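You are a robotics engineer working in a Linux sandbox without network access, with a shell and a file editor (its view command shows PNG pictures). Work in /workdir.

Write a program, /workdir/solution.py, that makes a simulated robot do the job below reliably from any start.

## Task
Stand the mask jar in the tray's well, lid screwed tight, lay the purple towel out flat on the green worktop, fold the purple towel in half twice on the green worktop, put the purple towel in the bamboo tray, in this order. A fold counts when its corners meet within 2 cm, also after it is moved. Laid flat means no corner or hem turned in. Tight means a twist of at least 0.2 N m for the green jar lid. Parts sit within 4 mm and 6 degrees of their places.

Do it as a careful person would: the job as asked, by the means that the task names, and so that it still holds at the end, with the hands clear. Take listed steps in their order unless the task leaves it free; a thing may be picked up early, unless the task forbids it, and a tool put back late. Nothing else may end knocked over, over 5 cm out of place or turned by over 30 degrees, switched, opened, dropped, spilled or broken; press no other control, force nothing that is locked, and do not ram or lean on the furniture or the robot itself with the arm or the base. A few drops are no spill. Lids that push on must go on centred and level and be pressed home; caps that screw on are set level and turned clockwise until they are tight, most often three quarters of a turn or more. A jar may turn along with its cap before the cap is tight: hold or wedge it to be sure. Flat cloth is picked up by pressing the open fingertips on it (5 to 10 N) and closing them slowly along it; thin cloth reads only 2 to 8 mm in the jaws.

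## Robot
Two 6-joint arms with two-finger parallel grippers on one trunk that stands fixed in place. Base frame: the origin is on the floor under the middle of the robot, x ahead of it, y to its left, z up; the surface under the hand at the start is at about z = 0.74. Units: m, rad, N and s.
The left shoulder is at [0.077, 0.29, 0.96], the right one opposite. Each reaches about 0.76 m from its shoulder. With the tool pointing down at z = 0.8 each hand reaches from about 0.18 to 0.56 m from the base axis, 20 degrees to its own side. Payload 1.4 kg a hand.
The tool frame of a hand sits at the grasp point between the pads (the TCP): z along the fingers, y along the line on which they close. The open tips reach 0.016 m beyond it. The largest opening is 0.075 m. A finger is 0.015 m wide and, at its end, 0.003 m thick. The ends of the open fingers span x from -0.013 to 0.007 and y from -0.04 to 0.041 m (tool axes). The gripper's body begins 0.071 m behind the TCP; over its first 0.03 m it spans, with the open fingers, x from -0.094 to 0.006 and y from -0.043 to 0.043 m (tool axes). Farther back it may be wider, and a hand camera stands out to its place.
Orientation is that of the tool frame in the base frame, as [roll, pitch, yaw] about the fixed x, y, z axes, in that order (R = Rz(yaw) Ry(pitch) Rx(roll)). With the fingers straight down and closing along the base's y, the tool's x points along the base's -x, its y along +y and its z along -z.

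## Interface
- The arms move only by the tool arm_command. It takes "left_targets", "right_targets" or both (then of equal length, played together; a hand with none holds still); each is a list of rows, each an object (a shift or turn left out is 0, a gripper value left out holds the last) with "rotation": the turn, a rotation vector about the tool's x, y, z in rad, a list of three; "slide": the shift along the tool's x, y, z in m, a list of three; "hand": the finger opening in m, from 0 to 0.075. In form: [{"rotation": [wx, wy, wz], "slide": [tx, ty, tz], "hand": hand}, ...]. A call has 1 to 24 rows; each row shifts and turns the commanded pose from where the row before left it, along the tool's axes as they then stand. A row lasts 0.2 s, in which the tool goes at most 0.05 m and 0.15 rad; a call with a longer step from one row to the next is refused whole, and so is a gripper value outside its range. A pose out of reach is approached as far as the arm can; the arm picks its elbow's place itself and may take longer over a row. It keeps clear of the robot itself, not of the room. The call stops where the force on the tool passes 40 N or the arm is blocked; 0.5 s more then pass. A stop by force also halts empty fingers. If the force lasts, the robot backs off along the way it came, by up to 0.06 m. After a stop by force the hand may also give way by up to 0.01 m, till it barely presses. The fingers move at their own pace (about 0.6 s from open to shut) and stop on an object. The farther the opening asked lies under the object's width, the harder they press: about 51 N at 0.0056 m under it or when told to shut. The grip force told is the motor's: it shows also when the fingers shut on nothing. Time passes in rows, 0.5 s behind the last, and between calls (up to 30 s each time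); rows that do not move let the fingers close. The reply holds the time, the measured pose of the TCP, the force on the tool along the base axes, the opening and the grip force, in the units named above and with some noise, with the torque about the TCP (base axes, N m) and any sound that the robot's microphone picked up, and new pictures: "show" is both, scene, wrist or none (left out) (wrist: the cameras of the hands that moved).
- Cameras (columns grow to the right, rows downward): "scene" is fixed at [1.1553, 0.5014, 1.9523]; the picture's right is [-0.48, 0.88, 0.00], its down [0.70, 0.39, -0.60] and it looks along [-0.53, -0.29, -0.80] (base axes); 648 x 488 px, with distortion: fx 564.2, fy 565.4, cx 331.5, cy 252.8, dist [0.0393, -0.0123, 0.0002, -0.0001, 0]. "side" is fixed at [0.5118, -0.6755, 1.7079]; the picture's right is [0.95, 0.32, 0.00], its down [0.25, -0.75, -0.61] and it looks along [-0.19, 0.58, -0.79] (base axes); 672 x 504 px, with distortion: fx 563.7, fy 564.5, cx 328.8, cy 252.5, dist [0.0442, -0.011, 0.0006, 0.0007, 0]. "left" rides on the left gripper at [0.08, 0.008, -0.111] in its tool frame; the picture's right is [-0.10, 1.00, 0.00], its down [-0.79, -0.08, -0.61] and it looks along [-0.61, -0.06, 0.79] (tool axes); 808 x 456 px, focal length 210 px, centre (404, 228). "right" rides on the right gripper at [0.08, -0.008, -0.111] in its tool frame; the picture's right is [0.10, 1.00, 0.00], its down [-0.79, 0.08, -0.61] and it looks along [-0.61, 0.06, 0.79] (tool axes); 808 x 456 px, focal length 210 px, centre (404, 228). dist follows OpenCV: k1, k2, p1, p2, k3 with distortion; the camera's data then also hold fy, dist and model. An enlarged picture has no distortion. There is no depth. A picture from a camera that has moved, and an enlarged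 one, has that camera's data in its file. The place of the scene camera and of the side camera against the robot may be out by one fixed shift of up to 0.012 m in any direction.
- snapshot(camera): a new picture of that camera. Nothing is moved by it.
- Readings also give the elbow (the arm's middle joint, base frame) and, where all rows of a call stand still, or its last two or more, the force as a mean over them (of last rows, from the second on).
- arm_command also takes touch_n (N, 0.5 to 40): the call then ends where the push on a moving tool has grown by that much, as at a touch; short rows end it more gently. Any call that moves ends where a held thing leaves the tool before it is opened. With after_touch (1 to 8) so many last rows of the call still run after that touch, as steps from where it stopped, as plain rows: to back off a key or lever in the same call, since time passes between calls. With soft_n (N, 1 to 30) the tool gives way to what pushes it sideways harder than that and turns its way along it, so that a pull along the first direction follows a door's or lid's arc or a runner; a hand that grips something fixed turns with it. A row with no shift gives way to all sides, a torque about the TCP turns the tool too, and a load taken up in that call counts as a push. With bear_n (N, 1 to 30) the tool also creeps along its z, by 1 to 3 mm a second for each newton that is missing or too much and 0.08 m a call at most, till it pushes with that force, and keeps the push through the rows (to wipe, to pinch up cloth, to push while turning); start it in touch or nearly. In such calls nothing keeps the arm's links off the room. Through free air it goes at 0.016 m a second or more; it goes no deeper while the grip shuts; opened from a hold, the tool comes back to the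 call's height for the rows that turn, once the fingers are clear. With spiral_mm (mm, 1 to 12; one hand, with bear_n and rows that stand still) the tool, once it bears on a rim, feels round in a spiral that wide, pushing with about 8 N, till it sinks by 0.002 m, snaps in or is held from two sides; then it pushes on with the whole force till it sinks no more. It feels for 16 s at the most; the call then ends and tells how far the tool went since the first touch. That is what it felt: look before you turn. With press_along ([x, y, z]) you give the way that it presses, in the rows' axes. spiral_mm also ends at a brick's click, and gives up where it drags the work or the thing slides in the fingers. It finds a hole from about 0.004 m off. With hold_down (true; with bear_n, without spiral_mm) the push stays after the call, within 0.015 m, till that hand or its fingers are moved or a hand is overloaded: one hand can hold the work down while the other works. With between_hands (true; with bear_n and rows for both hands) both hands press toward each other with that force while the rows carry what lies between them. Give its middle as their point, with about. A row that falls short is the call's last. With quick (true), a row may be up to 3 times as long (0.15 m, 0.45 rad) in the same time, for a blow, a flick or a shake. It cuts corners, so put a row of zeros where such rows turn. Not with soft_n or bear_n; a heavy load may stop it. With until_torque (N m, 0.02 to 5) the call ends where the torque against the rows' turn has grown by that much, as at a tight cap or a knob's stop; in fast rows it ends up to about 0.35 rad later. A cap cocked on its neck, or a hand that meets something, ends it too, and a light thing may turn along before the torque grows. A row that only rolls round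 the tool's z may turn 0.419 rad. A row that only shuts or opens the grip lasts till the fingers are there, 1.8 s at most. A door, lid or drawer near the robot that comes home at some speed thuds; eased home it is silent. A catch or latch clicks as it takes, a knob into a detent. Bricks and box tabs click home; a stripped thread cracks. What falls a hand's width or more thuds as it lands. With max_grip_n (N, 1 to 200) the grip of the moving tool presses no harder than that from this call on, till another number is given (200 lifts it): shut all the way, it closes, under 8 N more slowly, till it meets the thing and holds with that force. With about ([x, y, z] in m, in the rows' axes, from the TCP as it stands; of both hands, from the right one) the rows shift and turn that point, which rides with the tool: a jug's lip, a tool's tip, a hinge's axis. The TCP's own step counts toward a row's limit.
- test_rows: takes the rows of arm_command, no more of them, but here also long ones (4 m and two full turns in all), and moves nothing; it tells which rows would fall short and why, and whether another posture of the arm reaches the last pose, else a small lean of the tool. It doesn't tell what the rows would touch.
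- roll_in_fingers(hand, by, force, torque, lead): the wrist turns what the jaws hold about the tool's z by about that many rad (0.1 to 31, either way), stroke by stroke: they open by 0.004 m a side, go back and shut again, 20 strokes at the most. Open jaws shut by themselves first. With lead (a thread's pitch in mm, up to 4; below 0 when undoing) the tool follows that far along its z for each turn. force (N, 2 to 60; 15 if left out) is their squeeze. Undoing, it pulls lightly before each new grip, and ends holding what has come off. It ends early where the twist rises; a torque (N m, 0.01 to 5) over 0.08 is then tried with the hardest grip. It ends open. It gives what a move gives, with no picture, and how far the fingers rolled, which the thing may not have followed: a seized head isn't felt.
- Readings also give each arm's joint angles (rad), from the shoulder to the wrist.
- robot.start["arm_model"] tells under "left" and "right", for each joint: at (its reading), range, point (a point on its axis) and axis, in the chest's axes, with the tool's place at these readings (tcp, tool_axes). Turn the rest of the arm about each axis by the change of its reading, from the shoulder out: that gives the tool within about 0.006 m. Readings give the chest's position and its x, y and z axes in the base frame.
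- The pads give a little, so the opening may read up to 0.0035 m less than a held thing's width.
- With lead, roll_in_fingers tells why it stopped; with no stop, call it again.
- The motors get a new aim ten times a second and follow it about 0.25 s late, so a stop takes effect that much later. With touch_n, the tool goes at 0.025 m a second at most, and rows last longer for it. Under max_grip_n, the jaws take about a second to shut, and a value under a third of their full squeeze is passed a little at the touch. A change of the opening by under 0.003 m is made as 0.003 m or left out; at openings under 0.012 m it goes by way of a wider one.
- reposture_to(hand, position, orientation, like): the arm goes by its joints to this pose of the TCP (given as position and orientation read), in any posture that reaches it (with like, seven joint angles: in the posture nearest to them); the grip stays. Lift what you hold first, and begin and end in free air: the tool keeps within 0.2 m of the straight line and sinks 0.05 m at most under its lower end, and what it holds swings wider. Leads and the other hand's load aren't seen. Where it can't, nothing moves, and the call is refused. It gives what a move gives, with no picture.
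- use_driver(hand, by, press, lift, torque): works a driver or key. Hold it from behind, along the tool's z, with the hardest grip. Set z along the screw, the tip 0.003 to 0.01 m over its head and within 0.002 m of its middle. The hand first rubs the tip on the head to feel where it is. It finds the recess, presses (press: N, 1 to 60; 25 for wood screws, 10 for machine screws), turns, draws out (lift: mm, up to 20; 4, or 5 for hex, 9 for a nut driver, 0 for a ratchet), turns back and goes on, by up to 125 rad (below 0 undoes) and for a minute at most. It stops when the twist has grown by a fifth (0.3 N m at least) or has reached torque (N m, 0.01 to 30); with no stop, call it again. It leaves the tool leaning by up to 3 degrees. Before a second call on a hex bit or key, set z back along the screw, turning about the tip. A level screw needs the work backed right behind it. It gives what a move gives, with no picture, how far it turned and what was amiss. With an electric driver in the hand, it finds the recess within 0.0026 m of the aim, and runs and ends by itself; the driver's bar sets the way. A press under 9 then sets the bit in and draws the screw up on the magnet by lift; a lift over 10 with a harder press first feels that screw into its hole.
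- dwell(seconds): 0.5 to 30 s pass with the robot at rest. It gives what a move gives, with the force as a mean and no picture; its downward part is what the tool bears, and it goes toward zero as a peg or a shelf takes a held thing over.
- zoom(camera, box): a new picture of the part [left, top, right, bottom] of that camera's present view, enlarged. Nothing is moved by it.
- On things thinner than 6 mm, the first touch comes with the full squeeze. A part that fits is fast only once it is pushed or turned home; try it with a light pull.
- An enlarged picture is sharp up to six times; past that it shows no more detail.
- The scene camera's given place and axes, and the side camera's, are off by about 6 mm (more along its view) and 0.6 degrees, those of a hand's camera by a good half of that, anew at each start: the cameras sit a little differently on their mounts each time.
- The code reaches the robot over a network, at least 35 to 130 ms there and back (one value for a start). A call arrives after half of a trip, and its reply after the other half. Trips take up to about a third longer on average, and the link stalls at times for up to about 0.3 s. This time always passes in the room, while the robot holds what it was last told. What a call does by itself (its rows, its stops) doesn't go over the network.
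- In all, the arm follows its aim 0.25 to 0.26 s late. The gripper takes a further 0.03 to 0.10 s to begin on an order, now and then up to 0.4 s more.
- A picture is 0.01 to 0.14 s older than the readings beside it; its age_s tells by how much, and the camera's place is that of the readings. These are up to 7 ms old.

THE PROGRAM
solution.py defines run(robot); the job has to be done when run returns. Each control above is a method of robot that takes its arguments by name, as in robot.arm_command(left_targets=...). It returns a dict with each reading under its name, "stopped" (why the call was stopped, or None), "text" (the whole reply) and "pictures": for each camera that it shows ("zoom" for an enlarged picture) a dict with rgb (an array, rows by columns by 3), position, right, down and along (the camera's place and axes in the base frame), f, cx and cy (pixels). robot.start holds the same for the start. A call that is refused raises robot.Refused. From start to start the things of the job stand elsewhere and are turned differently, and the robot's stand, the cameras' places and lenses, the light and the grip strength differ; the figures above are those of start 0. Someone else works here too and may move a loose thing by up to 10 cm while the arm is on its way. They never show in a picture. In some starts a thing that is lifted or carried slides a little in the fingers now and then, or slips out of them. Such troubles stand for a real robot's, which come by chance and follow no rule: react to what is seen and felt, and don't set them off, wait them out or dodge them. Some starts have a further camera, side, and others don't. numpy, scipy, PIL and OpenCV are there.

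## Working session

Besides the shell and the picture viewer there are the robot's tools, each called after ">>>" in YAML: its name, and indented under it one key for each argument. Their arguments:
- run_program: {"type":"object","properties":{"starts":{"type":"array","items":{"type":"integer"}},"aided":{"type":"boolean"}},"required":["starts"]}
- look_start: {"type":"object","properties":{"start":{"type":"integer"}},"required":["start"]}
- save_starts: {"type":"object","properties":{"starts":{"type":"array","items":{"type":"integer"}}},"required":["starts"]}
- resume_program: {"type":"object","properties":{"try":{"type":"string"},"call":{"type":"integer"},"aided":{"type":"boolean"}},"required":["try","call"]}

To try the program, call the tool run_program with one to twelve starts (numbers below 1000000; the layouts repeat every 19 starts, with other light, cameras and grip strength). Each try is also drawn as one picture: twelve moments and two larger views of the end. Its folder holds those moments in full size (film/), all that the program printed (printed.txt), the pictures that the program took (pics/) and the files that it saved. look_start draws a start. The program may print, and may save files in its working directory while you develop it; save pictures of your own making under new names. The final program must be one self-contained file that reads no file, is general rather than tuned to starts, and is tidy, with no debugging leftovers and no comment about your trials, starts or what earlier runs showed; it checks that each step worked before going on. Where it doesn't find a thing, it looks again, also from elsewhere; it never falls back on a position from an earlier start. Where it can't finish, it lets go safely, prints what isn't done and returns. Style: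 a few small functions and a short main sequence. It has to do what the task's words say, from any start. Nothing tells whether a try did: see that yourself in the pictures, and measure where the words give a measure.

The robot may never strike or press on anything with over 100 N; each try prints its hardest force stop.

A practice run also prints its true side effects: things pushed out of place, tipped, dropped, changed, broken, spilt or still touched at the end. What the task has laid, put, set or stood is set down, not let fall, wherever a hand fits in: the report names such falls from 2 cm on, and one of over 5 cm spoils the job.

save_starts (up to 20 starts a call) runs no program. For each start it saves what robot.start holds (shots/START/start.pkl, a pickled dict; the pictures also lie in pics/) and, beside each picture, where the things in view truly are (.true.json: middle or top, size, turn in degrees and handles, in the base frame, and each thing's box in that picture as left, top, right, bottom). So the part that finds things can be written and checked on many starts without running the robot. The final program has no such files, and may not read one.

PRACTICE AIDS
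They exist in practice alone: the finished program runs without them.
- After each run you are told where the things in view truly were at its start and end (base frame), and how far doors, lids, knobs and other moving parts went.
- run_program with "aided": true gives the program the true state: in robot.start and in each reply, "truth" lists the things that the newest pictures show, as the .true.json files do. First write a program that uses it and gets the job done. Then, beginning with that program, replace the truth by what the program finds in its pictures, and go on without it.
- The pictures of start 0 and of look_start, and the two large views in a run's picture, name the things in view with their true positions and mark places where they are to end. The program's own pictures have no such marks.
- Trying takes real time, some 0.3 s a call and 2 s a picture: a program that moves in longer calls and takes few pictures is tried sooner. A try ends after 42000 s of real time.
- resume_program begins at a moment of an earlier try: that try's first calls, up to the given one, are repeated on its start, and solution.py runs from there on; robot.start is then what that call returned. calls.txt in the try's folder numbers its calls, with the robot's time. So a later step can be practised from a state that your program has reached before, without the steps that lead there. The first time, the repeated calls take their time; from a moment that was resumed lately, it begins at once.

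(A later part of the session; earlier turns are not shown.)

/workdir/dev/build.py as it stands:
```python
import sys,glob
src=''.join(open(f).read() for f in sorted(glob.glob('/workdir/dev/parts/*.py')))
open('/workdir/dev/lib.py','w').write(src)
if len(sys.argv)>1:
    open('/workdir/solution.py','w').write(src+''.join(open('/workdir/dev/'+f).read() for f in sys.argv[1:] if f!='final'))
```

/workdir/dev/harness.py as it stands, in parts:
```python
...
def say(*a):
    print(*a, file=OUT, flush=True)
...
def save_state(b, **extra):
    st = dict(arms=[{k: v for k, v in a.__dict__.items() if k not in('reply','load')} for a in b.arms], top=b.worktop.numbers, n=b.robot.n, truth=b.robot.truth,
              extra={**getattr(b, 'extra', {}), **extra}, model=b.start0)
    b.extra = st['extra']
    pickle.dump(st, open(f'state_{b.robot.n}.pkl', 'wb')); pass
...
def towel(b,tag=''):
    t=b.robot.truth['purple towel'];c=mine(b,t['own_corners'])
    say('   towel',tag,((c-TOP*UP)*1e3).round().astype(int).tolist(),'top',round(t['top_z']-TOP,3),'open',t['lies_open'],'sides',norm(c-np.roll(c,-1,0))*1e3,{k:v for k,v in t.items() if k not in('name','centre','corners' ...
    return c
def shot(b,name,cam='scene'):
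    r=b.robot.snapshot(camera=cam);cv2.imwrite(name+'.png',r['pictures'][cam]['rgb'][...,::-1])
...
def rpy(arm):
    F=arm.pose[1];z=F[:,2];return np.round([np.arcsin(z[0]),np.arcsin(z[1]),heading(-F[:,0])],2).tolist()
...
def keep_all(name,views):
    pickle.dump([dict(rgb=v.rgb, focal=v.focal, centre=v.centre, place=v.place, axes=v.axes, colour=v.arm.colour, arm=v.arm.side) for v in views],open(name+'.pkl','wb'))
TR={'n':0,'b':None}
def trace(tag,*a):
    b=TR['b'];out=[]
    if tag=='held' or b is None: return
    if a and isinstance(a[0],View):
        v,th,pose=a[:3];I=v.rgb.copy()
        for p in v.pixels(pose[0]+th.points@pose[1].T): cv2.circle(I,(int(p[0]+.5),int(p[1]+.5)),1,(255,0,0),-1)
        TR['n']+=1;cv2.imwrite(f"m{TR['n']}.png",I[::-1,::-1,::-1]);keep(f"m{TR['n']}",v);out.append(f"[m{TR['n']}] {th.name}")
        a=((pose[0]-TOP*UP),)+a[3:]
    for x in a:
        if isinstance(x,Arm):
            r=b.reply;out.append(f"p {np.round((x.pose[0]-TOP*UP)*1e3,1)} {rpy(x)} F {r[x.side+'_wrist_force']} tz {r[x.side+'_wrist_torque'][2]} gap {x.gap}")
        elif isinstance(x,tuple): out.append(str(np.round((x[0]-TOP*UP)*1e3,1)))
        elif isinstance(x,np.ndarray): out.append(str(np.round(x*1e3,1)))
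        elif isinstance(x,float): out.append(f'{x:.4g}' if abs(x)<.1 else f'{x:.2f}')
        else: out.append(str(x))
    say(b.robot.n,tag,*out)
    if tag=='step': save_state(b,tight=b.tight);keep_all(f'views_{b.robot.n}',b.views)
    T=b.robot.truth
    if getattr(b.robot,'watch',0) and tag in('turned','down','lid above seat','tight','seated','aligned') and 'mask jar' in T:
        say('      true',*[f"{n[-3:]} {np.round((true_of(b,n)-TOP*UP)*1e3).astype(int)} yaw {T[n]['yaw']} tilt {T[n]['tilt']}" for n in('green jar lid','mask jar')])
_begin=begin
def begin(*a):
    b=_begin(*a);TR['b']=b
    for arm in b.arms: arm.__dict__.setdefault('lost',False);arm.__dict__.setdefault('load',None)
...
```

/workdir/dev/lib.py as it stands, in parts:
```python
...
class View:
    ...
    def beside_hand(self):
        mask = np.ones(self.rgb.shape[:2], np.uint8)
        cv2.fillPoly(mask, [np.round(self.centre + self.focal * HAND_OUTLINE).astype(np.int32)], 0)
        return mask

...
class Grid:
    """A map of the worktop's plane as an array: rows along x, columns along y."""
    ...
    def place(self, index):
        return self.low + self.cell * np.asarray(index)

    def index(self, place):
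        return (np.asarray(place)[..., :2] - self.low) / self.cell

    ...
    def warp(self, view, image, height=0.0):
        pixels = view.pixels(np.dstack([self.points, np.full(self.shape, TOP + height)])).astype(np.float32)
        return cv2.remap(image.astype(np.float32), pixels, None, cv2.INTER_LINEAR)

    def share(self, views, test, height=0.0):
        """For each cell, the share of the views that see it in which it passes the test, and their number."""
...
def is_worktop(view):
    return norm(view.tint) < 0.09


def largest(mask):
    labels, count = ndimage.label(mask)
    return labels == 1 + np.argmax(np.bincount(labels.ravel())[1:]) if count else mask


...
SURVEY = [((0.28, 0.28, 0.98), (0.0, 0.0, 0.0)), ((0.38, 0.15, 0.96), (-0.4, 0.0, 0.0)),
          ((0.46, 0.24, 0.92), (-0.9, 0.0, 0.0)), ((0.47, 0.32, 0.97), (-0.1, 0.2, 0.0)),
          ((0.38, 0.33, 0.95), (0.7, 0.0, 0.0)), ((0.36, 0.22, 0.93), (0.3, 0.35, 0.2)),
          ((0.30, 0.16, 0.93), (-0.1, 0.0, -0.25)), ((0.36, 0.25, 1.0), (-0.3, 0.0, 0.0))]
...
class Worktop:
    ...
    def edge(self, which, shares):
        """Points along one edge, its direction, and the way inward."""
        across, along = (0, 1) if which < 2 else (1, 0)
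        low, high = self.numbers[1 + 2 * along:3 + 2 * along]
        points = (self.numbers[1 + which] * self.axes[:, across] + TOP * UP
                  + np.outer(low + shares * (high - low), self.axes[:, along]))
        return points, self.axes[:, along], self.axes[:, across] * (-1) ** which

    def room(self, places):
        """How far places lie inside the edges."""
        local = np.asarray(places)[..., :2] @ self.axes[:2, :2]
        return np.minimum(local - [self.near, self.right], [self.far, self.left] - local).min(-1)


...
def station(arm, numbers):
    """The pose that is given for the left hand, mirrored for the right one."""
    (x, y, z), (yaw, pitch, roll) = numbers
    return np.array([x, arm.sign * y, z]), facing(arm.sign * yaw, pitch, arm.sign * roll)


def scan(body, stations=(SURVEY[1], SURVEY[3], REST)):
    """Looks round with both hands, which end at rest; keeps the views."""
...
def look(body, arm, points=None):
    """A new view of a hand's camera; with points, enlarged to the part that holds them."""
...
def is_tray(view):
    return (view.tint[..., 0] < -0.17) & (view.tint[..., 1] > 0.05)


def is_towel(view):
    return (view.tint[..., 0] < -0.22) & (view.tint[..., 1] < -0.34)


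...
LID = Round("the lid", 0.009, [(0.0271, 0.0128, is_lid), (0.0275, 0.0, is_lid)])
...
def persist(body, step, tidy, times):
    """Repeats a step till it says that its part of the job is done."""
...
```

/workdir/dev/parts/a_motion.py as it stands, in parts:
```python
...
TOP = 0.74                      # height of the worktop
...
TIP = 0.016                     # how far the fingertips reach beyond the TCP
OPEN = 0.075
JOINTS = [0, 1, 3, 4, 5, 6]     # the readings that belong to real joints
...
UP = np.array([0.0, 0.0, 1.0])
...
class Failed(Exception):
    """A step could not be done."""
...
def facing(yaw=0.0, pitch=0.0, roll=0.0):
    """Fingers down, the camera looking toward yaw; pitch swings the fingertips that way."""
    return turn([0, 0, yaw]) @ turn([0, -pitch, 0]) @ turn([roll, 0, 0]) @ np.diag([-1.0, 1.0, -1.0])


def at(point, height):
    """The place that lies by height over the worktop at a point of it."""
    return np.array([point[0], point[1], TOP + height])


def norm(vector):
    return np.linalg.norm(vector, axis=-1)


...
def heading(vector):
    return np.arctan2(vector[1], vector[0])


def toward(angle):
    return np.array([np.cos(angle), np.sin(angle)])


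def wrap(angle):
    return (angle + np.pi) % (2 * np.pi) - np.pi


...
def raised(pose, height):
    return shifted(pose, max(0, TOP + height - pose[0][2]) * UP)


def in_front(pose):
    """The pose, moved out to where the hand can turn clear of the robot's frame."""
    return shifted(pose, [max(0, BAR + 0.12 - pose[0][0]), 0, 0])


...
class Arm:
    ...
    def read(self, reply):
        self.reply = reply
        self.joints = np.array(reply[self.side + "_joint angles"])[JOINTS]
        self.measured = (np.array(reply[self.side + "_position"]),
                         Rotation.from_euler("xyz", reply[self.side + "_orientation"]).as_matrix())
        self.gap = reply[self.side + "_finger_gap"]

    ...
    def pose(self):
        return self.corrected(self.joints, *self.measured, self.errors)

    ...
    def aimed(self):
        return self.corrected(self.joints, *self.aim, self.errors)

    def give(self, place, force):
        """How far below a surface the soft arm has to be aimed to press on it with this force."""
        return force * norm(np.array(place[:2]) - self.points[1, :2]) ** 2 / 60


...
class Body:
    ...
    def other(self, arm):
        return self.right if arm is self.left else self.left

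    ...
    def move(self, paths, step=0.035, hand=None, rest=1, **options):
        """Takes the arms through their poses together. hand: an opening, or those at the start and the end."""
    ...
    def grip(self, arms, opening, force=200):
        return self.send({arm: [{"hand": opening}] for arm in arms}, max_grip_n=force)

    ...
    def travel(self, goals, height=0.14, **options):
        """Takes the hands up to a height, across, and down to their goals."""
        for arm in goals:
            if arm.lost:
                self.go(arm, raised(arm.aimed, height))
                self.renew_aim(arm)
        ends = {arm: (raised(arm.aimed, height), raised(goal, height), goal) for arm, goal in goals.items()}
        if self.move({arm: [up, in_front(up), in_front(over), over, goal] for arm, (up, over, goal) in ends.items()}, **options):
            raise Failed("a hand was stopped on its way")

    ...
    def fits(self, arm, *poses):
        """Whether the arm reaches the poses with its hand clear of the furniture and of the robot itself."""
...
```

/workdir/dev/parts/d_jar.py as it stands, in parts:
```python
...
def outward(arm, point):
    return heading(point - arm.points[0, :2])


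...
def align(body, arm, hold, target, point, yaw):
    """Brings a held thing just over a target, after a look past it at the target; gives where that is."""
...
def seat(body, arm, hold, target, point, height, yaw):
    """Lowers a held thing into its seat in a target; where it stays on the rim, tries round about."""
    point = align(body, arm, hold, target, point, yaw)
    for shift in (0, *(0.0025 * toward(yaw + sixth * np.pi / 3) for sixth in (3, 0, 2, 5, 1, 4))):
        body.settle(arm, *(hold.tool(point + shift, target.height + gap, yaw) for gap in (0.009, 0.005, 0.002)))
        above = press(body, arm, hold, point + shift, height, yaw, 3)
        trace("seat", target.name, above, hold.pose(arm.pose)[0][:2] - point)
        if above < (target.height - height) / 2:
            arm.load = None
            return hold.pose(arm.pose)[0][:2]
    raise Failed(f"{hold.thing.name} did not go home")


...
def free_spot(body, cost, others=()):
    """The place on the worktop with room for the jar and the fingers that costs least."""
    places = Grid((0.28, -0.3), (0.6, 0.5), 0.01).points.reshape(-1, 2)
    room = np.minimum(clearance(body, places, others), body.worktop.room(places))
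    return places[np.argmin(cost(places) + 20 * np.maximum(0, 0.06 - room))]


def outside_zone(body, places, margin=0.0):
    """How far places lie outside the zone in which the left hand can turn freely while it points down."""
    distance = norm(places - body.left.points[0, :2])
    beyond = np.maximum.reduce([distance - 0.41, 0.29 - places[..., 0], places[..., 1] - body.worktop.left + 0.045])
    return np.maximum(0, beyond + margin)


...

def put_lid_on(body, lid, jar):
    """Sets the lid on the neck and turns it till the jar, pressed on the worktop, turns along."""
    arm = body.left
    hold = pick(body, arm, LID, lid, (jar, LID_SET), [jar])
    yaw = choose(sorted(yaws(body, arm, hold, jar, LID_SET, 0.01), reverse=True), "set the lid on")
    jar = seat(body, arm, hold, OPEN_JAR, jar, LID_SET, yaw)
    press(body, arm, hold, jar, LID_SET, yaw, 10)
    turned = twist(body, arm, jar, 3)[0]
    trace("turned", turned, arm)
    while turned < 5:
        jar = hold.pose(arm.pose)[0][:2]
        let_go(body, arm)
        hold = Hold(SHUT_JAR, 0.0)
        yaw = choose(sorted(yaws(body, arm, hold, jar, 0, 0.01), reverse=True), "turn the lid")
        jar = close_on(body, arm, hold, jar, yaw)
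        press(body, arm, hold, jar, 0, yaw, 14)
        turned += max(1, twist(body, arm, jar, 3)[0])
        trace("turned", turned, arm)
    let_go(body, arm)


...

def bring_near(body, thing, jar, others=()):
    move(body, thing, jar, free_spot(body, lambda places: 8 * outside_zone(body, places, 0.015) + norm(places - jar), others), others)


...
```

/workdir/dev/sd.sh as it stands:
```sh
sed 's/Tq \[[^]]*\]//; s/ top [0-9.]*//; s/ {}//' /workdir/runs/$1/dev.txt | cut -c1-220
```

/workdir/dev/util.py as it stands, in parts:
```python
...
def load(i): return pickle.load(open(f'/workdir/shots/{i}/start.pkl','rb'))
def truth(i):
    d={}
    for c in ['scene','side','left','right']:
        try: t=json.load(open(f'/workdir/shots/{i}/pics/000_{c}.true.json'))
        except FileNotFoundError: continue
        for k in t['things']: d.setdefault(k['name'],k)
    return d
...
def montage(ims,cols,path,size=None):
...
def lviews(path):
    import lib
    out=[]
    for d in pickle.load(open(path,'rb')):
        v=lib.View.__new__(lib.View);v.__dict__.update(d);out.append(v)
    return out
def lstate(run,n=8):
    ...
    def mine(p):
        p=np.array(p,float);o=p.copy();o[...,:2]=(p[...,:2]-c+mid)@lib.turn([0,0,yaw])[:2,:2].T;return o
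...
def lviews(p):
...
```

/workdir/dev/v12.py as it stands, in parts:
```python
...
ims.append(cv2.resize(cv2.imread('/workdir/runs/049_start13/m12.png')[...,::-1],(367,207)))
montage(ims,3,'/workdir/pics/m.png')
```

```bash
cd /workdir/dev && python3 - <<'E'
s=open('parts/a_motion.py').read()
old=s[s.index("        ends = {arm: (raised"):s.index('            raise Failed("a hand was stopped on its way")')]
s=s.replace(old,'''        ways = {arm: [raised(arm.aimed, 0.07), in_front(raised(arm.aimed, height)), in_front(raised(goal, height)),
                      raised(goal, 0.07), goal] for arm, goal in goals.items()}
        if self.move(ways, **options):
''')
open('parts/a_motion.py','w').write(s)
s=open('parts/d_jar.py').read()
s=s.replace('''        else:
            put_lid_on(body, lid, jar)
''','''        elif outside_zone(body, lid, -0.07):
            bring_near(body, LID, lid, [jar])
        else:
            put_lid_on(body, lid, jar)
''')
s=s.replace("    point = align(body, arm, hold, target, point, yaw)\n","    point = align(body, arm, hold, target, point, yaw) - 0.001 * toward(outward(arm, point))\n")
s=s.replace('''def bring_near(body, thing, jar, others=()):
    move(body, thing, jar, free_spot(body, lambda places: 8 * outside_zone(body, places, 0.015) + norm(places - jar), others), others)''','''def bring_near(body, thing, point, others=()):
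    move(body, thing, point, free_spot(body, lambda places: 8 * outside_zone(body, places, 0.015) + norm(places - point), others), others)''')
open('parts/d_jar.py','w').write(s)
E
grep -l scoop_pose exp*.py; for r in 037 038 039 040 041; do echo == $r; sh sd.sh ${r}_start13 | grep -v "^  !" | cut -c1-200 | tail -22; done 2>&1 | tail -75; cat exp41.py
```

```text
exp21.py
exp22.py
exp24.py
== 038
   towel  [[275, -181, 3], [548, -189, 4], [558, 237, 9], [290, 256, 3]] open 0.99 sides [273.1 426.1 268.7 437.2]
61 pressed t 98.8 p [297.4 233.1  19. ] F [-1.5, 0.3, 9.0]  gap 0.0549 0.0 miss [ 1.6 -1.   5.3]
61 pressed t 98.8 p [ 283.7 -157.7   18.7] F [-2.0, -0.3, 5.0]  gap 0.0555 0.1 miss [2.5 1.1 5.6]
62 shut t 102.3 p [304.8 233.1  19.5] F [-0.65, 0.36, 5.51]  gap 0.0043 32.6 miss [ 9.  -1.   5.8]
62 shut t 102.3 p [ 289.  -158.    19.6] F [-0.31, -0.13, 4.26]  gap 0.0047 32.2 miss [7.8 0.7 6.6]
   towel  [[290, -179, 8], [532, -191, 4], [548, 242, 9], [305, 252, 5]] open 0.95 sides [242.3 433.3 243.2 431.2]
   towel  [[254, -181, 96], [462, -182, 4], [461, 247, 9], [254, 251, 93]] open 0.81 sides [227.4 429.  223.4 432. ]
   towel  [[433, -170, 36], [461, -182, 4], [461, 247, 9], [430, 251, 30]] open 0.51 sides [ 44.2 429.   37.7 421.1]
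68  t 108.4 p [432.3 233.9  45.5] F [-3.0, 1.3, 1.4]  gap 0.0043 31.1 miss [ 1.5 -0.   0.5]
68  t 108.4 p [ 433.3 -151.    48.6] F [-5.6, -0.8, 0.3]  gap 0.0043 32.2 miss [1.  0.  3.7]
   towel FOLD1 [[482, -173, 9], [461, -183, 4], [461, 247, 7], [472, 248, 22]] open 0.52 sides [ 23.8 430.   18.6 421.3]
STATE saved at call 75
== 039
STATE saved at call 68
   towel  [[478, -173, 8], [461, -183, 3], [462, 247, 8], [466, 252, 20]] open 0.53 sides [ 20.3 430.   13.6 425.4]
71 pressed t 121.7 p [ 441.1 -165.9   20.8] F [-2.8, -0.9, 10.5]  gap 0.075 0.1 miss [ 1.5  1.5 23.7]
72 shut t 125.5 p [ 445.1 -160.2   21.4] F [-1.93, -0.8, 10.22]  gap 0.0109 24.2 miss [ 5.5  7.1 24.5]
   towel  [[478, -164, 42], [463, -160, 6], [466, 230, 8], [470, 234, 20]] open 0.47 sides [ 39.2 390.   13.3 398.7]
   towel  [[472, -300, 205], [457, -301, 169], [480, 6, 8], [484, 11, 20]] open 0.4 sides [ 39.  347.4  13.6 362. ]
   towel  [[484, -133, 187], [469, -134, 150], [480, 6, 8], [484, 11, 20]] open 0.27 sides [ 39.9 199.7  13.6 220.5]
   towel  [[483, -35, 76], [467, -36, 40], [479, 9, 8], [482, 14, 19]] open 0.26 sides [39.4 56.3 12.4 75.2]
75  t 133.5 p [450.1 -33.1  57.6] F [-1.9, -0.5, 0.4]  gap 0.0065 31.4 miss [-1.4 -1.5  2.6]
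[0.15, 0.01, 0.0]
   towel  [[479, -15, 73], [469, -34, 41], [479, 9, 8], [483, 14, 19]] open 0.26 sides [38.3 54.9 12.7 61.4]
FOLD2 at [456, -17] along [72, 77, -66, -83] across [-15, -17, 15, 18] z [8, 19, 213, 182] spread 165
STATE saved at call 79
axis 93.57211960888351
81 pressed t 142.6 p [428.  -35.7  26.3] F [-2.4, -1.7, 13.4]  gap 0.0747 0.0 miss [ 5.7  3.7 37.5]
82 shut t 146.3 p [436.9 -29.1  24.1] F [-1.33, -0.4, 12.07]  gap 0.0109 25.9 miss [14.5 10.3 35.6]
t2 at [391, -329] along [4, 31, 18, -54] across [-12, -26, -4, 41] z [135, 160, 245, 53] spread 108
t3 at [282, -336] along [11, 67, 73, -152] across [-12, -20, -10, 43] z [7, 11, 58, 31] spread 232
t4 at [277, -341] along [7, 63, 83, -153] across [-17, -25, 2, 40] z [7, 12, 42, 32] spread 239
t5 at [258, -341] along [3, 53, 90, -146] across [-19, -28, 15, 32] z [7, 7, 8, 8] spread 237
92  t 165.8 p [ 183.3 -318.    70.8] F [-0.3, 0.4, 0.2]  gap 0.035 0.5 miss [5.5 0.1 1.1]
END at [258, -341] along [3, 54, 90, -147] across [-19, -28, 14, 32] z [7, 8, 8, 8] spread 238
== 040
   towel  [[275, -181, 3], [548, -189, 4], [558, 237, 9], [290, 256, 3]] open 0.99 sides [273.1 426.1 268.7 437.2]
60 pressed t 98.8 p [297.1 233.1  19. ] F [-1.3, 0.3, 9.2]  gap 0.0549 0.1 miss [ 1.3 -1.   5.3]
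60 pressed t 98.8 p [ 283.8 -158.7   18.6] F [-1.8, -0.2, 7.0]  gap 0.0552 0.1 miss [2.6 0.  5.5]
61 shut t 102.4 p [304.9 232.8  19.4] F [-0.19, 0.23, 5.5]  gap 0.0043 32.8 miss [ 9.1 -1.4  5.7]
61 shut t 102.4 p [ 288.9 -158.3   19.6] F [-0.2, -0.49, 3.95]  gap 0.0047 32.2 miss [7.7 0.4 6.6]
   towel  [[291, -179, 8], [532, -191, 4], [548, 242, 9], [305, 252, 5]] open 0.95 sides [241.3 433.3 243.2 431.2]
   towel  [[256, -180, 96], [463, -182, 4], [461, 248, 9], [253, 250, 93]] open 0.83 sides [226.5 430.  224.3 430. ]
   towel  [[428, -171, 36], [463, -182, 5], [461, 248, 9], [424, 252, 30]] open 0.51 sides [ 48.  430.   42.7 423.1]
64  t 108.2 p [426.1 234.2  46.1] F [-2.2, 0.6, 0.5]  gap 0.0043 31.7 miss [ 1.3 -0.8  1.1]
64  t 108.2 p [ 427.7 -151.1   48.6] F [-1.6, -0.8, 0.6]  gap 0.0043 31.6 miss [ 0.4 -0.   3.7]
STATE saved at call 64
   towel a [[469, -169, 28], [462, -182, 4], [461, 248, 8], [460, 253, 24]] open 0.52 sides [ 28.2 430.   16.8 422.1]
   towel b [[479, -169, 16], [463, -182, 4], [461, 248, 8], [460, 253, 24]] open 0.52 sides [ 23.9 430.   16.8 422.5]
   towel c [[479, -169, 16], [463, -182, 4], [461, 248, 8], [460, 253, 24]] open 0.52 sides [ 23.9 430.   16.8 422.5]
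   towel d [[479, -169, 16], [463, -182, 4], [461, 248, 8], [460, 253, 24]] open 0.52 sides [ 23.9 430.   16.8 422.5]
== 041
STATE saved at call 67
   towel  [[463, -171, 14], [463, -182, 5], [462, 247, 9], [456, 246, 20]] open 0.52 sides [ 14.2 429.   12.6 417.1]
70 pressed t 120.8 p [ 435.4 -165.5   20.6] F [-3.5, -0.7, 10.2]  gap 0.075 0.0 miss [ 2.3  0.2 22.7]
71 shut t 124.5 p [ 439.6 -157.3   22.4] F [-2.26, -0.78, 9.6]  gap 0.0077 34.9 miss [ 6.4  8.4 24.8]
   towel  [[468, -157, 40], [462, -156, 9], [464, 228, 9], [458, 227, 19]] open 0.49 sides [ 31.6 384.   11.7 384.7]
   towel  [[462, -298, 203], [456, -300, 172], [483, 4, 9], [477, 2, 19]] open 0.39 sides [ 31.6 345.9  11.8 352.2]
   towel  [[478, -146, 172], [472, -149, 141], [483, 4, 9], [477, 2, 19]] open 0.29 sides [ 31.7 202.3  11.8 212.9]
   towel  [[478, -40, 73], [472, -43, 43], [483, 8, 9], [477, 7, 19]] open 0.26 sides [30.7 62.1 11.7 71.6]
74  t 132.3 p [449.8 -40.   58.2] F [-7.2, -4.2, 0.4]  gap 0.0068 28.0 miss [ 0.4 -3.   3.2]
[0.15, 0.0, -0.0]
open at [480, 2] along [5, 5, -1, -9] across [-2, 2, -1, 2] z [9, 14, 33, 35] spread 16
FOLD2 at [477, 10] along [-2, -3, 11, -7] across [-6, -2, 6, 1] z [8, 13, 16, 26] spread 19
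STATE saved at call 79
axis 92.25667675903692
81 pressed t 141.0 p [445.8 -11.9  22.7] F [-5.1, -3.5, 11.9]  gap 0.0747 0.0 miss [ 3.4  0.5 39.3]
82 shut t 144.7 p [451.  -19.1  25.4] F [-3.02, -2.07, 13.35]  gap 0.0149 25.1 miss [ 8.6 -6.7 41.8]
t2 at [408, -292] along [2, 3, 2, -6] across [3, 0, 4, -8] z [227, 236, 242, 271] spread 14
t3 at [243, -293] along [1, 3, 2, -6] across [3, -1, 4, -7] z [41, 50, 56, 85] spread 14
t4 at [213, -290] along [10, 5, 4, -19] across [-1, 1, 3, -4] z [29, 43, 57, 72] spread 29
t5 at [194, -293] along [-5, -3, 13, -5] across [-7, -3, 13, -3] z [15, 24, 27, 45] spread 27
93  t 164.0 p [ 211.4 -319.6   60. ] F [-3.1, 0.6, 0.3]  gap 0.075 0.1 miss [0. 0. 0.]
END at [194, -293] along [-5, -3, 13, -5] across [-7, -3, 13, -3] z [15, 24, 27, 45] spread 27
def run(robot):
    b=begin(robot,'/workdir/runs/013_start13/state_58.pkl');L,R=b.arms
    flip1(b,s=.04,pics=False);save_state(b)
    c=flip2(b,s=.04,pics=False);save_state(b)
    m=true_of(b,'purple towel')[:2];A=heading(c[:,:2].mean(0)-m)+np.arctan2(.07,.11);say('axis',np.degrees(A))
    into_tray(b,c,A,.168,-.348)
```

```bash
cd /workdir/dev && cat exp21.py exp22.py exp24.py | cut -c1-230; for r in 021 022 024; do echo == $r; sh sd.sh ${r}_start13 | grep -v "^  !" | cut -c1-150 | tail -12; done; ls ../runs/041_start13/*.png ../runs/021_start13/*.png ../runs/022_start13/*.png | xargs -n1 basename | tr '\n' ' '
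```

```text
def run(robot):
    b=begin(robot,'/workdir/runs/020_start13/state_87.pkl');L,R=b.arms
    b.go(R,(at([.36,-.2],.2),facing(0.2)),rest=2)
    shot(b,'s0');c=towel(b);p=rect_of(b,[look(b,R)])
    b.go(R,(at([.3,-.33],.2),facing(0)))
    e=p[np.argsort(p[:,1])[2:]].mean(0);way=unit(p.mean(0)-e);say(e,heading(way))
    T=1.1
    S=lambda d,h,t=T:scoop_pose(L,e+d*way,way,t,h,flip=-1)
    b.go(L,S(-.04,.08),S(-.035,.02),hand=OPEN,rest=2);tell(b,L)
    b.go(L,S(-.03,-.012),step=.01,rest=2);tell(b,L);shot(b,'s1');keep('p1',look(b,L))
    b.go(L,S(.05,-.012),step=.008,rest=2);tell(b,L);shot(b,'s2');towel(b);keep('p2',look(b,L))
    b.send({L:[{'hand':0},{}]},max_grip_n=30);tell(b,L);shot(b,'s3');towel(b);keep('p3',look(b,L))
    b.go(L,S(.08,.1,.7),S(.12,.2,0.3),step=.02,rest=3);tell(b,L);shot(b,'s4');towel(b)
def run(robot):
    b=begin(robot,'/workdir/runs/018_start13/state_71.pkl');L,R=b.arms
    shot(b,'s0');c=towel(b)
    b.go(R,(at([.3,-.33],.2),facing(0)))
    P=c[:,:2].mean(0)+[-.06,0];F=facing()
    pinch1(b,{L:(P,F)},opening=.075,layers=2,force=10);towel(b)
    def go(*path,**k): return b.go(L,*[(at([x,y],h),facing(0,0,-r)) for x,y,h,r in path],**k)
    go((*P,.05,0),(*P,.22,0),(.47,-.05,.23,1.2),step=.025,rest=3);shot(b,'s1');towel(b);tell(b,L)
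    go((.47,-.05,.19,1.2),(.47,.0,.14,1.2),step=.02);shot(b,'s2');towel(b)
    go((.47,.08,.07,1.2),(.47,.125,.04,1.1),step=.02);shot(b,'s3');towel(b);tell(b,L)
    go((.47,.13,.045,1.1),step=.005,hand=(.012,.04))
    go((.47,.19,.06,1.1),(.40,.2,.2,0));shot(b,'s4');say(spread(towel(b,'FOLD2')))
    b.go(L,(at([.42,.05],.2),facing()),hand=OPEN,rest=2);v=look(b,L);keep('v',v);p=rect_of(b,[v])
    b.go(L,(at([.33,.33],.2),facing()))
    save_state(b,rect=p)
    e=p[np.argsort(p[:,0])[:2]].mean(0);way=unit(p.mean(0)-e);say(e*1e3,heading(way))
    S=lambda d,h,t=1.0:scoop_pose(R,e+d*way,way,t,h,flip=-1)
    b.go(R,S(-.03,.1,.8),S(-.025,.02),hand=OPEN,rest=2);tell(b,R)
    b.go(R,S(-.02,-.012),step=.01,rest=2);tell(b,R);keep('p1',look(b,R))
    b.go(R,S(.045,-.012),step=.008,rest=2);tell(b,R);shot(b,'s5');towel(b);keep('p2',look(b,R))
    b.send({R:[{'hand':0},{}]},max_grip_n=30);tell(b,R);towel(b);keep('p3',look(b,R))
    b.go(R,S(.08,.1),S(.1,.17),step=.02,rest=3);tell(b,R);shot(b,'s6');towel(b);save_state(b)
def tipzoom(b,arm,name):
    p,F=arm.pose;low=-np.sign(F[2,1]);t=p+F@[0,low*.03,TIP]
    keep(name,look(b,arm,t+.035*np.array([[i,j,k] for i in(-1,1) for j in(-1,1) for k in(-.3,.6)])))
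def run(robot):
    b=begin(robot,'/workdir/runs/020_start13/state_87.pkl');L,R=b.arms
    b.go(R,(at([.3,-.33],.2),facing(0)))
    way=toward(-1.835);e=np.array([.415,-.015])
    for k,T in enumerate((.9,.65)):
        S=lambda d,h,t=T:scoop_pose(L,e+d*way,way,t,h,flip=-1)
        b.go(L,S(-.04,.08),S(-.035,.02),hand=OPEN,rest=2)
        b.go(L,S(-.03,-.018),step=.01,rest=2);tell(b,L);p,F=L.pose;say('tip',(p+F@[0,.0405,TIP]-TOP*UP)*1e3)
        for j,d in enumerate((.015,.035,.06)):
            b.go(L,S(d,-.018),step=.008,rest=2);tipzoom(b,L,f'p{k}{j}');p,F=L.pose;say('tip',(p+F@[0,.0405,TIP]-TOP*UP)*1e3)
        shot(b,f's{k}');c=towel(b)
        b.go(L,S(-.03,-.005),S(-.04,.05),step=.012);shot(b,'x');c=towel(b);e=c[3,:2]+[-.047,.01]
== 021
90 pressed t 144.7 p [409.5 -95.8  28.3] F [-2.8, -2.1, 11.3]  gap 0.0747 0.0 miss [ 4.2 -2.  27.6]
91 shut t 148.4 p [410.3 -94.2  28.3] F [-1.2, -1.51, 11.17]  gap 0.0136 26.0 miss [ 5.  -0.4 27.6]
   towel  [[456, -55, 3], [444, -72, 2], [449, -61, 36], [460, -48, 18]] open 0.23 sides [20.8 36.1 24.8 17. ]
   towel  [[421, -125, 46], [420, -134, 53], [426, -108, 64], [424, -112, 51]] open 0.16 sides [11.4 28.9 13.7 14.2]
   towel  [[399, -145, 164], [398, -155, 171], [404, -129, 182], [401, -133, 168]] open 0.12 sides [12.2 28.9 14.9 12.8]
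97  t 153.5 p [ 361.  -158.5  236.6] F [-0.18, 0.41, -1.4]  gap 0.013 26.8 miss [ 0.9  1.5 -3.5]
   towel  [[266, -378, 167], [255, -377, 170], [288, -378, 186], [280, -376, 169]] open 0.12 sides [11.4 36.7 18.9 14.3]
   towel  [[337, -379, 11], [332, -375, 13], [400, -374, 8], [353, -383, 8]] open 0.19 sides [ 6.7 68.2 47.9 16.8]
102  t 164.1 p [ 366.4 -341.8   40.3] F [-0.9, -0.5, 10.1]  gap 0.0121 27.6 miss [ 1.5  3.2 15.2]
103  t 166.1 p [ 388.4 -343.6   41.7] F [0.88, 0.48, 10.02]  gap 0.0744 0.0 miss [23.4  1.5 17.3]
   towel TRAY [[313, -377, 8], [309, -376, 13], [404, -372, 8], [329, -384, 8]] open 0.2 sides [ 6.5 95.2 76.  17.5]
95.21554494934111
== 022
   towel  [[456, -35, 3], [446, -54, 3], [456, -30, 16], [462, -25, 10]] open 0.27 sides [21.5 29.1  9.8 13.6]
rect [[270.0, -205.0], [407.0, -242.0], [473.0, 3.0], [337.0, 40.0]]
[0.4 0. ] -1.8356137
92  t 147.9 p [415.2  53.2  66.1] F [-0.28, 0.47, 1.07]  gap 0.0747 0.1 miss [2.3 2.2 2.8]
93  t 149.7 p [415.2  48.5  46.5] F [-2.3, 2.03, 4.47]  gap 0.0747 0.0 miss [ 3.6  2.3 15.1]
96  t 152.8 p [402.2 -31.2  47.1] F [1.2, 4.02, 4.21]  gap 0.0747 0.0 miss [11.6 -0.2 15.7]
   towel  [[450, -35, 3], [446, -54, 3], [453, -29, 16], [453, -24, 7]] open 0.26 sides [19.4 29.  10.3 12.1]
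99  t 156.8 p [394.4 -30.6  33. ] F [0.3, 0.45, 0.91]  gap 0.0062 45.2 miss [3.7 0.4 1.6]
   towel  [[451, -33, 3], [448, -54, 3], [455, -32, 36], [442, -26, 6]] open 0.26 sides [21.2 40.3 33.2 11.8]
102  t 160.6 p [ 365.5 -127.1  223.8] F [-1.03, 1.52, -1.22]  gap 0.0062 44.4 miss [ 0.9  0.2 -3.5]
   towel  [[452, -33, 3], [448, -53, 3], [422, -138, 239], [415, -112, 197]] open 0.23 sides [ 20.4 252.2  49.9 212.7]
== 024
90 pressed t 145.7 p [402.1 -54.9  27.6] F [-2.3, -1.3, 11.1]  gap 0.075 0.0 miss [ 3.4 -1.3 29.4]
91 shut t 149.3 p [406.2 -56.2  27.9] F [-1.33, -0.54, 11.28]  gap 0.0152 26.1 miss [ 7.5 -2.6 29.8]
   towel  [[419, -22, 2], [419, -44, 1], [427, -20, 14], [425, -13, 5]] open 0.21 sides [22.  28.4 11.8 10.7]
   towel  [[393, -63, 110], [461, -60, 3], [403, -62, 122], [402, -55, 112]] open 0.19 sides [126.8 132.4  12.2  12.2]
   towel  [[373, -124, 218], [369, -110, 15], [383, -122, 230], [382, -115, 220]] open 0.11 sides [203.5 215.8  12.2  12.9]
97  t 154.7 p [ 361.8 -159.7  245.5] F [0.57, 1.07, -1.24]  gap 0.0139 25.2 miss [ 1.7  0.3 -4.6]
   towel  [[274, -363, 226], [316, -336, 27], [276, -371, 237], [283, -369, 226]] open 0.11 sides [205.2 216.6  13.2  10.8]
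   towel  [[424, -365, 17], [328, -425, 13], [424, -373, 30], [426, -379, 26]] open 0.23 sides [113.3 110.5   7.5  16.8]
102  t 164.6 p [ 385.9 -365.3   36.7] F [-2.3, 0.1, 8.1]  gap 0.013 28.2 miss [-4.  -0.3 14.5]
103  t 166.6 p [ 389.7 -365.6   28.6] F [-0.87, -0.42, 3.83]  gap 0.0747 0.0 miss [-0.2 -0.6  6.6]
   towel TRAY [[420, -364, 9], [328, -424, 14], [430, -388, 34], [423, -394, 22]] open 0.26 sides [109.9 110.   15.1  32.8]
spread 110
film.png s0.png s1.png s2.png s3.png s4.png s5.png s6.png film.png s0.png s1.png s2.png s3.png s4.png f1c.png film.png s5.png s6.png t2.png t3.png t4.png t5.png t6.png 
```

```bash
cd /workdir/dev && python3 build.py && cat > v14.py <<'E'
import glob,os
from util import *
import lib
from lib import *
runs=[f'042_start{s}' for s in range(19,29)]+[f'050_start{s}' for s in(29,30,31,33,34,35,36,37)]
ims=[]
for run in runs:
    n=8 if run.startswith('042') else 9
    b=lstate(run,n);vs=lviews(f'/workdir/runs/{run}/views.pkl')
    s=int(run.split('start')[1]);c=b.mine(truth(s%19)['purple towel']['own_corners']);m=b.mine(truth(s%19)['purple towel']['centre'])[:2]
    g=Grid(m-[.19,.17],m+[.19,.17],.00135)
    # most overhead view
    best=max(vs,key=lambda v:-norm(v.place[:2]-m+[.04,0])+g.warp(v,v.clear)[g.shape[0]//4:-g.shape[0]//8].mean()*1.5)
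    I=np.clip(g.warp(best,best.rgb,.01)*1.2,0,255).astype(np.uint8)
    sh=g.share(vs,is_towel,.004)[0]
    cs,_=cv2.findContours((sh>.85).astype(np.uint8),cv2.RETR_EXTERNAL,cv2.CHAIN_APPROX_NONE);cv2.drawContours(I,cs,-1,(255,255,0),1)
    for k,p in enumerate(g.index(c)): cv2.circle(I,(int(p[1]),int(p[0])),3,[(255,0,0),(0,255,255),(255,255,255),(0,0,0)][k],-1)
    I=I[::-1,::-1].copy();cv2.putText(I,str(s%19),(3,18),0,.6,(255,255,255),2);ims.append(I)
montage(ims,6,'/workdir/pics/m.png')
E
python3 v14.py
```

```text
(no output)
```

View /workdir/pics/m.png

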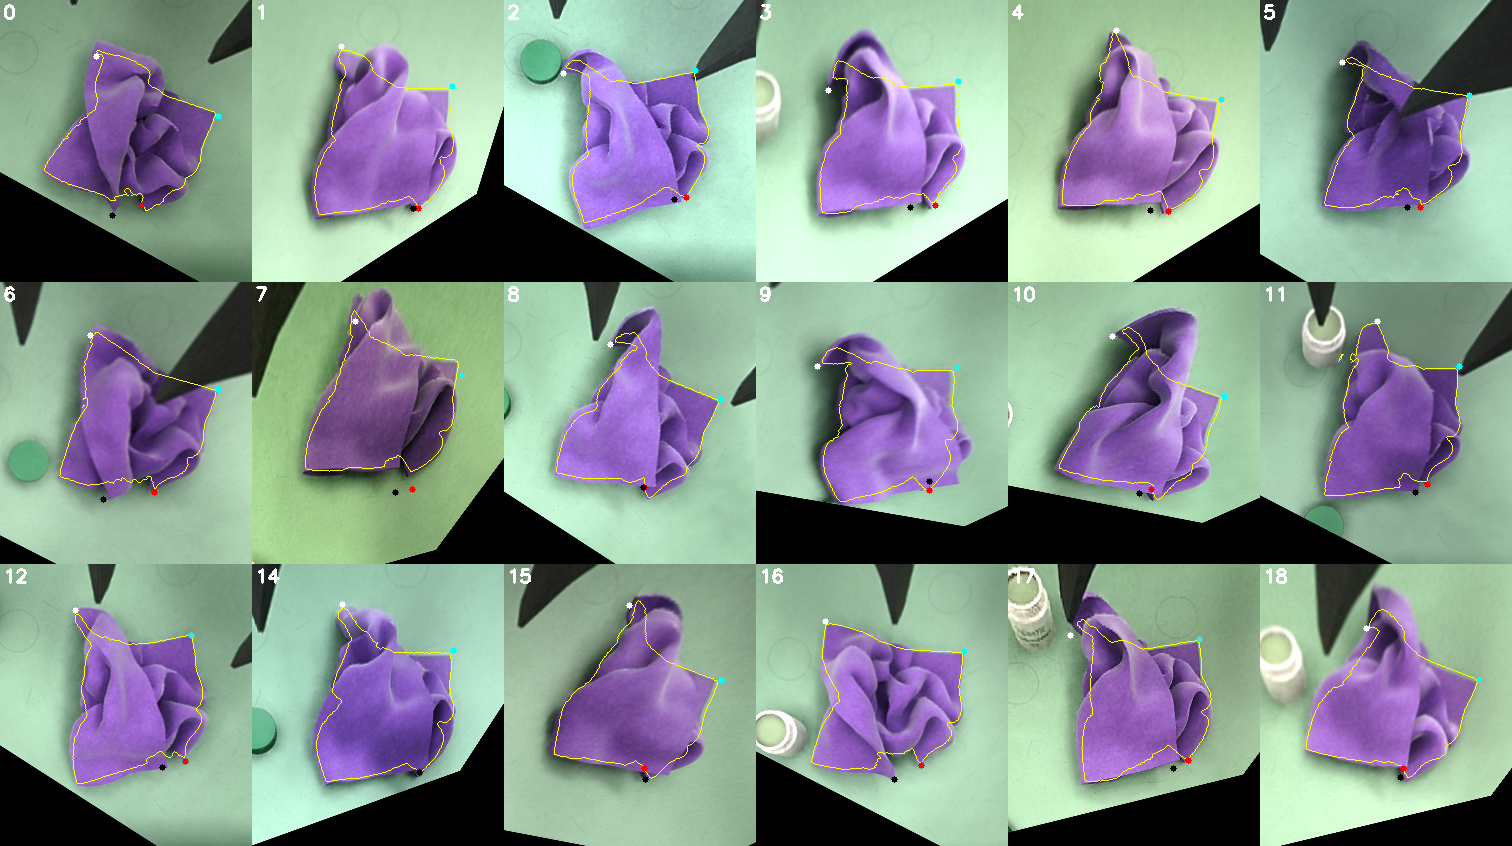

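```bash
cd /workdir/dev && cat > parts/e_towel.py <<'E'


# ---------------------------------------------------------------- seeing and pinching the towel

LENGTH, WIDTH = 0.435, 0.275
LAYER = 0.003                   # how much higher the pressed fingertips stay for each layer of cloth


class Shape:
    """The part of the worktop that the towel covers, as some views show it."""

    def __init__(self, body, views, height=0.004):
        grid = Grid(cell=0.0015)
        towel = sum(grid.warp(view, is_towel(view) & view.clear, height) for view in views)
        bare = sum(grid.warp(view, is_worktop(view) | is_tray(view), height) for view in views)
        mask = (towel > 0.5) & (towel > 2.5 * bare - 0.5) & (body.worktop.room(grid.points) > 0.006)
        self.grid, self.mask = grid, largest(ndimage.binary_opening(mask))
        self.points = grid.points[self.mask]
        self.area = len(self.points) * grid.cell ** 2
        if self.area < 0.002:
            raise Failed("the towel was not found")

    def tip(self, way, near=None):
        """The point that lies farthest along a way; with near, of the points close to that one."""
        points = self.points if near is None else self.points[norm(self.points - near) < 0.06]
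        if len(points) < 50:
            raise Failed("the towel isn't where it was seen")
        reach = points @ toward(way)
        return points[reach > reach.max() - 0.001].mean(0)

    def wedge(self, tip):
        """The way from a tip into the cloth, and half the angle that the cloth fills there."""
        points = self.points[norm(self.points - tip) < 0.05]
        return heading(points.mean(0) - tip), len(points) * (self.grid.cell / 0.05) ** 2


def holds_cloth(arm):
    return arm.gap > 0.0015


def reaching(body, arm, point, yaw, roll=0.0, slack=0.0):
    """The most upright axes, within slack of a yaw, with which the hand can work at a point of the worktop."""
    tries = [(abs(pitch) + 0.8 * abs(swing), pitch, yaw + swing) for pitch in np.arange(-0.6, 0.81, 0.1)
             for swing in np.arange(-slack, slack + 0.01, 0.15)]
    for _, pitch, yaw in sorted(tries):
        axes = facing(yaw, pitch, roll)
        if body.fits(arm, *((at(point + by * toward(outward(arm, point)), height), axes) for by, height in ((0.01, 0.05), (0, 0.018)))):
            return axes
    raise Failed(f"the {arm.side} hand can't reach the towel there")


def fingertips(point, height, axes):
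    """The tool's pose at which the middle between the fingertips lies at this height over a point."""
    return at(point, height) - TIP * axes[:, 2], axes


def pinch(body, spots, opening, force, layers=1):
    """Presses the open fingertips on the cloth at each hand's point and axes, and shuts them along it."""
    height = 0.002 + LAYER * layers
    body.travel({arm: fingertips(point, height + 0.025, axes) for arm, (point, axes) in spots.items()}, 0.1, hand=opening, rest=0)
    body.move({arm: [fingertips(point, height + 0.012, axes), fingertips(point, height - arm.give(point, force), axes)]
               for arm, (point, axes) in spots.items()}, step=0.015)
    body.grip(spots, 0, 30)
    trace("pinch", *spots)
    if not all(map(holds_cloth, spots)):
        raise Failed("the fingers missed the towel")


def lead(body, paths, **options):
    """Moves hands that hold the towel through their points, heights and axes."""
    stopped = body.move({arm: [fingertips(*one) for one in path] for arm, path in paths.items()}, **{"step": 0.025, **options})
    if stopped or not ("hand" in options or all(map(holds_cloth, paths))):
        raise Failed("the towel was lost on the way")


# ---------------------------------------------------------------- spreading the towel

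def grip_point(shape, arm, side):
    """Where, and with which yaw, a hand pinches the tip on its own side of the far (1) or near (-1) edge."""
    tip = shape.tip(np.arctan2(arm.sign, side))
    inward, half = shape.wedge(tip)
    swing = arm.sign * side * min(half, 0.9)
    return tip + 0.037 * toward(inward + 0.44 * swing), wrap(inward + swing + arm.sign * np.pi / 2)


def draw_in(body, shape, shift):
    """Drags the whole heap by a shift."""
    point = shape.points.mean(0)
    arm = min(body.arms, key=lambda arm: norm(point - arm.points[0, :2]))
    axes = reaching(body, arm, point, outward(arm, point), slack=0.6)
    pinch(body, {arm: (point, axes)}, OPEN, 10, layers=3)
    lead(body, {arm: [(point, 0.025, axes), (point + shift, 0.025, axes)]})
    body.grip([arm], OPEN)


def stretch(body, x, y, height):
    """Moves the hands apart till the edge between them is taut; gives how far apart they are then."""
    for apart in np.arange(0.26, LENGTH, 0.02):
        lead(body, {arm: [([x, y + arm.sign * apart / 2], height, facing())] for arm in body.arms}, rest=2)
        lag = sum(arm.sign * (arm.aimed[0] - arm.pose[0])[1] for arm in body.arms)
        trace("stretch", apart, lag, body.left.gap, body.right.gap)
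        if lag > 0.018:
            return apart - lag + 0.008
    return apart


def lay_out(body, side):
    """Lets the towel hang from both hands, and lays it down so that their edge is its far (1) or near (-1) one."""
    near, y = max(0.275, body.worktop.near + 0.03), max(0.0, body.worktop.left - 0.43)
    start = near if side > 0 else near + WIDTH
    lead(body, {arm: [(arm.aimed[0][:2], 0.06, arm.aimed[1]), ([0.42, y + arm.sign * 0.13], 0.2, facing())] for arm in body.arms})
    apart = stretch(body, 0.4, y, 0.29)
    places = {arm: np.array([start, y + arm.sign * apart / 2]) for arm in body.arms}
    for steps in (((-0.06, 0.29),), ((0.02, 0.25), (0.08, 0.205), (0.22, 0.045), (0.26, 0.02))):
        lead(body, {arm: [(place + [side * by, 0], height, facing()) for by, height in steps] for arm, place in places.items()}, rest=3)
        trace("shot")
    places = {arm: place + [side * 0.26, 0] for arm, place in places.items()}
    lead(body, {arm: [(place, 0.005 - arm.give(place, 3), facing())] for arm, place in places.items()}, step=0.01)
    lead(body, {arm: [(place + [0, arm.sign * 0.028], 0.005 - arm.give(place, 3), facing())] for arm, place in places.items()},
         step=0.005, hand=(0.004, 0.06))


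def shake_out(body, shape, side):
    """Takes the towel by both ends of its far (1) or near (-1) edge and lays it out."""
    left, right = body.arms
    (point, yaw), other = grip_point(shape, left, side), grip_point(shape, right, side)[0]
    axes = reaching(body, left, point, yaw, slack=1.2)
    trace("grip", point, yaw)
    pinch(body, {left: (point, axes)}, 0.045, 8)
    if point[1] - other[1] < 0.3:
        lead(body, {left: [(point, 0.03, axes), ([min(point[0], other[0]), other[1] + 0.32], 0.03, facing())]})
        body.travel({right: station(right, SURVEY[1])}, rest=2)
        shape = Shape(body, [look(body, right)])
        trace("shape", shape, [look(body, right)])
    point, yaw = grip_point(shape, right, side)
    trace("grip", point, yaw)
    pinch(body, {right: (point, reaching(body, right, point, yaw, slack=1.2))}, 0.045, 8)
    lay_out(body, side)
E
python3 - <<'E'
s=open('/workdir/dev/harness.py').read()
s=s.replace("def trace(tag,*a):\n    b=TR['b'];out=[]\n    if tag=='held' or b is None: return\n",'''def mosaic(b,shape,views,name):
    g=Grid((.17,-.33),(.75,.4),.0012);acc=np.zeros(g.shape+(3,));W=np.zeros(g.shape)
    for v in views:
        w=g.warp(v,v.clear&(v.beside_hand()>0),.004)**4/(1e-3+(norm(g.points-v.place[:2])/(v.place[2]-TOP))**2+.1)**6+1e-12*g.warp(v,v.clear,.004)
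        acc+=w[...,None]*g.warp(v,v.rgb,.004);W+=w
    I=np.clip(acc/np.maximum(W,1e-20)[...,None]*1.2,0,255).astype(np.uint8)
    cs,_=cv2.findContours((shape.grid.read(shape.mask,g.points)>.5).astype(np.uint8),cv2.RETR_EXTERNAL,cv2.CHAIN_APPROX_NONE);cv2.drawContours(I,cs,-1,(255,255,0),1)
    if 'purple towel' in b.robot.truth and 'gauge' in b.extra:
        for k,p in enumerate(g.index(mine(b,b.robot.truth['purple towel']['own_corners']))): cv2.circle(I,(int(p[1]),int(p[0])),3,[(255,0,0),(0,255,255),(255,255,255),(0,0,0)][k],-1)
    cv2.imwrite(name+'.png',I[::-1,::-1,::-1])
def tw(b):
    if 'purple towel' not in b.robot.truth or 'gauge' not in b.extra: return ''
    t=b.robot.truth['purple towel'];c=mine(b,t['own_corners'])
    return f"{((c-TOP*UP)*1e3).round().astype(int).tolist()} open {t['lies_open']} top {round((t['top_z']-TOP)*1e3)}".replace(', ',' ')
def trace(tag,*a):
    b=TR['b'];out=[]
    if tag=='held' or b is None: return
    if tag=='shot': shot(b,f's{b.robot.n+1}');say(b.robot.n,'shot',tw(b));return
    if tag=='shape':
        mosaic(b,a[0],a[1],f'o{b.robot.n}');keep_all(f'views_{b.robot.n}',a[1]);save_state(b);say(b.robot.n,'shape %.2f'%(a[0].area/LENGTH/WIDTH),tw(b),*a[2:]);return
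''')
s=s.replace('''_begin=begin
def begin(*a):
''','''def find_state(robot):
    import glob
    if robot.start['t']==0: return None
    j=np.r_[np.array(robot.start['left_joint angles'])[JOINTS],np.array(robot.start['right_joint angles'])[JOINTS]]
    for f in sorted(glob.glob('/workdir/runs/0[5-9]*/state_*.pkl')+glob.glob('/workdir/runs/[1-9]*/state_*.pkl')):
        try: st=pickle.load(open(f,'rb'))
        except Exception: continue
        if abs(np.r_[st['arms'][0]['joints'],st['arms'][1]['joints']]-j).max()<1e-6: say('from',f);return f
    raise RuntimeError('no state')
_begin=begin
def begin(*a):
    if len(a)==1: a=(a[0],find_state(a[0]))
''')
s=s.replace('''out.append(f"p {np.round((x.pose[0]-TOP*UP)*1e3,1)} {rpy(x)} F {r[x.side+'_wrist_force']} tz {r[x.side+'_wrist_torque'][2]} gap {x.gap}")''','''out.append(f"{x.side[0]} {np.round((x.pose[0]-TOP*UP)*1e3).astype(int).tolist()} {rpy(x)} Fz {r[x.side+'_wrist_force'][2]} gap {x.gap*1e3:.1f}".replace(', ',' '))''')
open('/workdir/dev/harness.py','w').write(s)
E
cat > exp51.py <<'E'
def see(b):
    s=Shape(b,scan(b));trace('shape',s,b.views);return s
def run(robot):
    t=time.time();b=begin(robot);b.tight=False
    try:
        if robot.start['t']==0: persist(b,jar_step,put_back,9)
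        s=see(b)
        over=max(norm(grip_point(s,a,1)[0]-a.points[0,:2]) for a in b.arms)-.54
        if over>0: draw_in(b,s,np.array([-over-.04,0]));s=see(b)
        shake_out(b,s,1);s=see(b)
        shake_out(b,s,-1);s=see(b)
    except Failed as e: print(e);say('FAILED',e)
    save_state(b);say('wall',time.time()-t)
E
python3 build.py harness.py exp51.py
```

```text
(no output)
```

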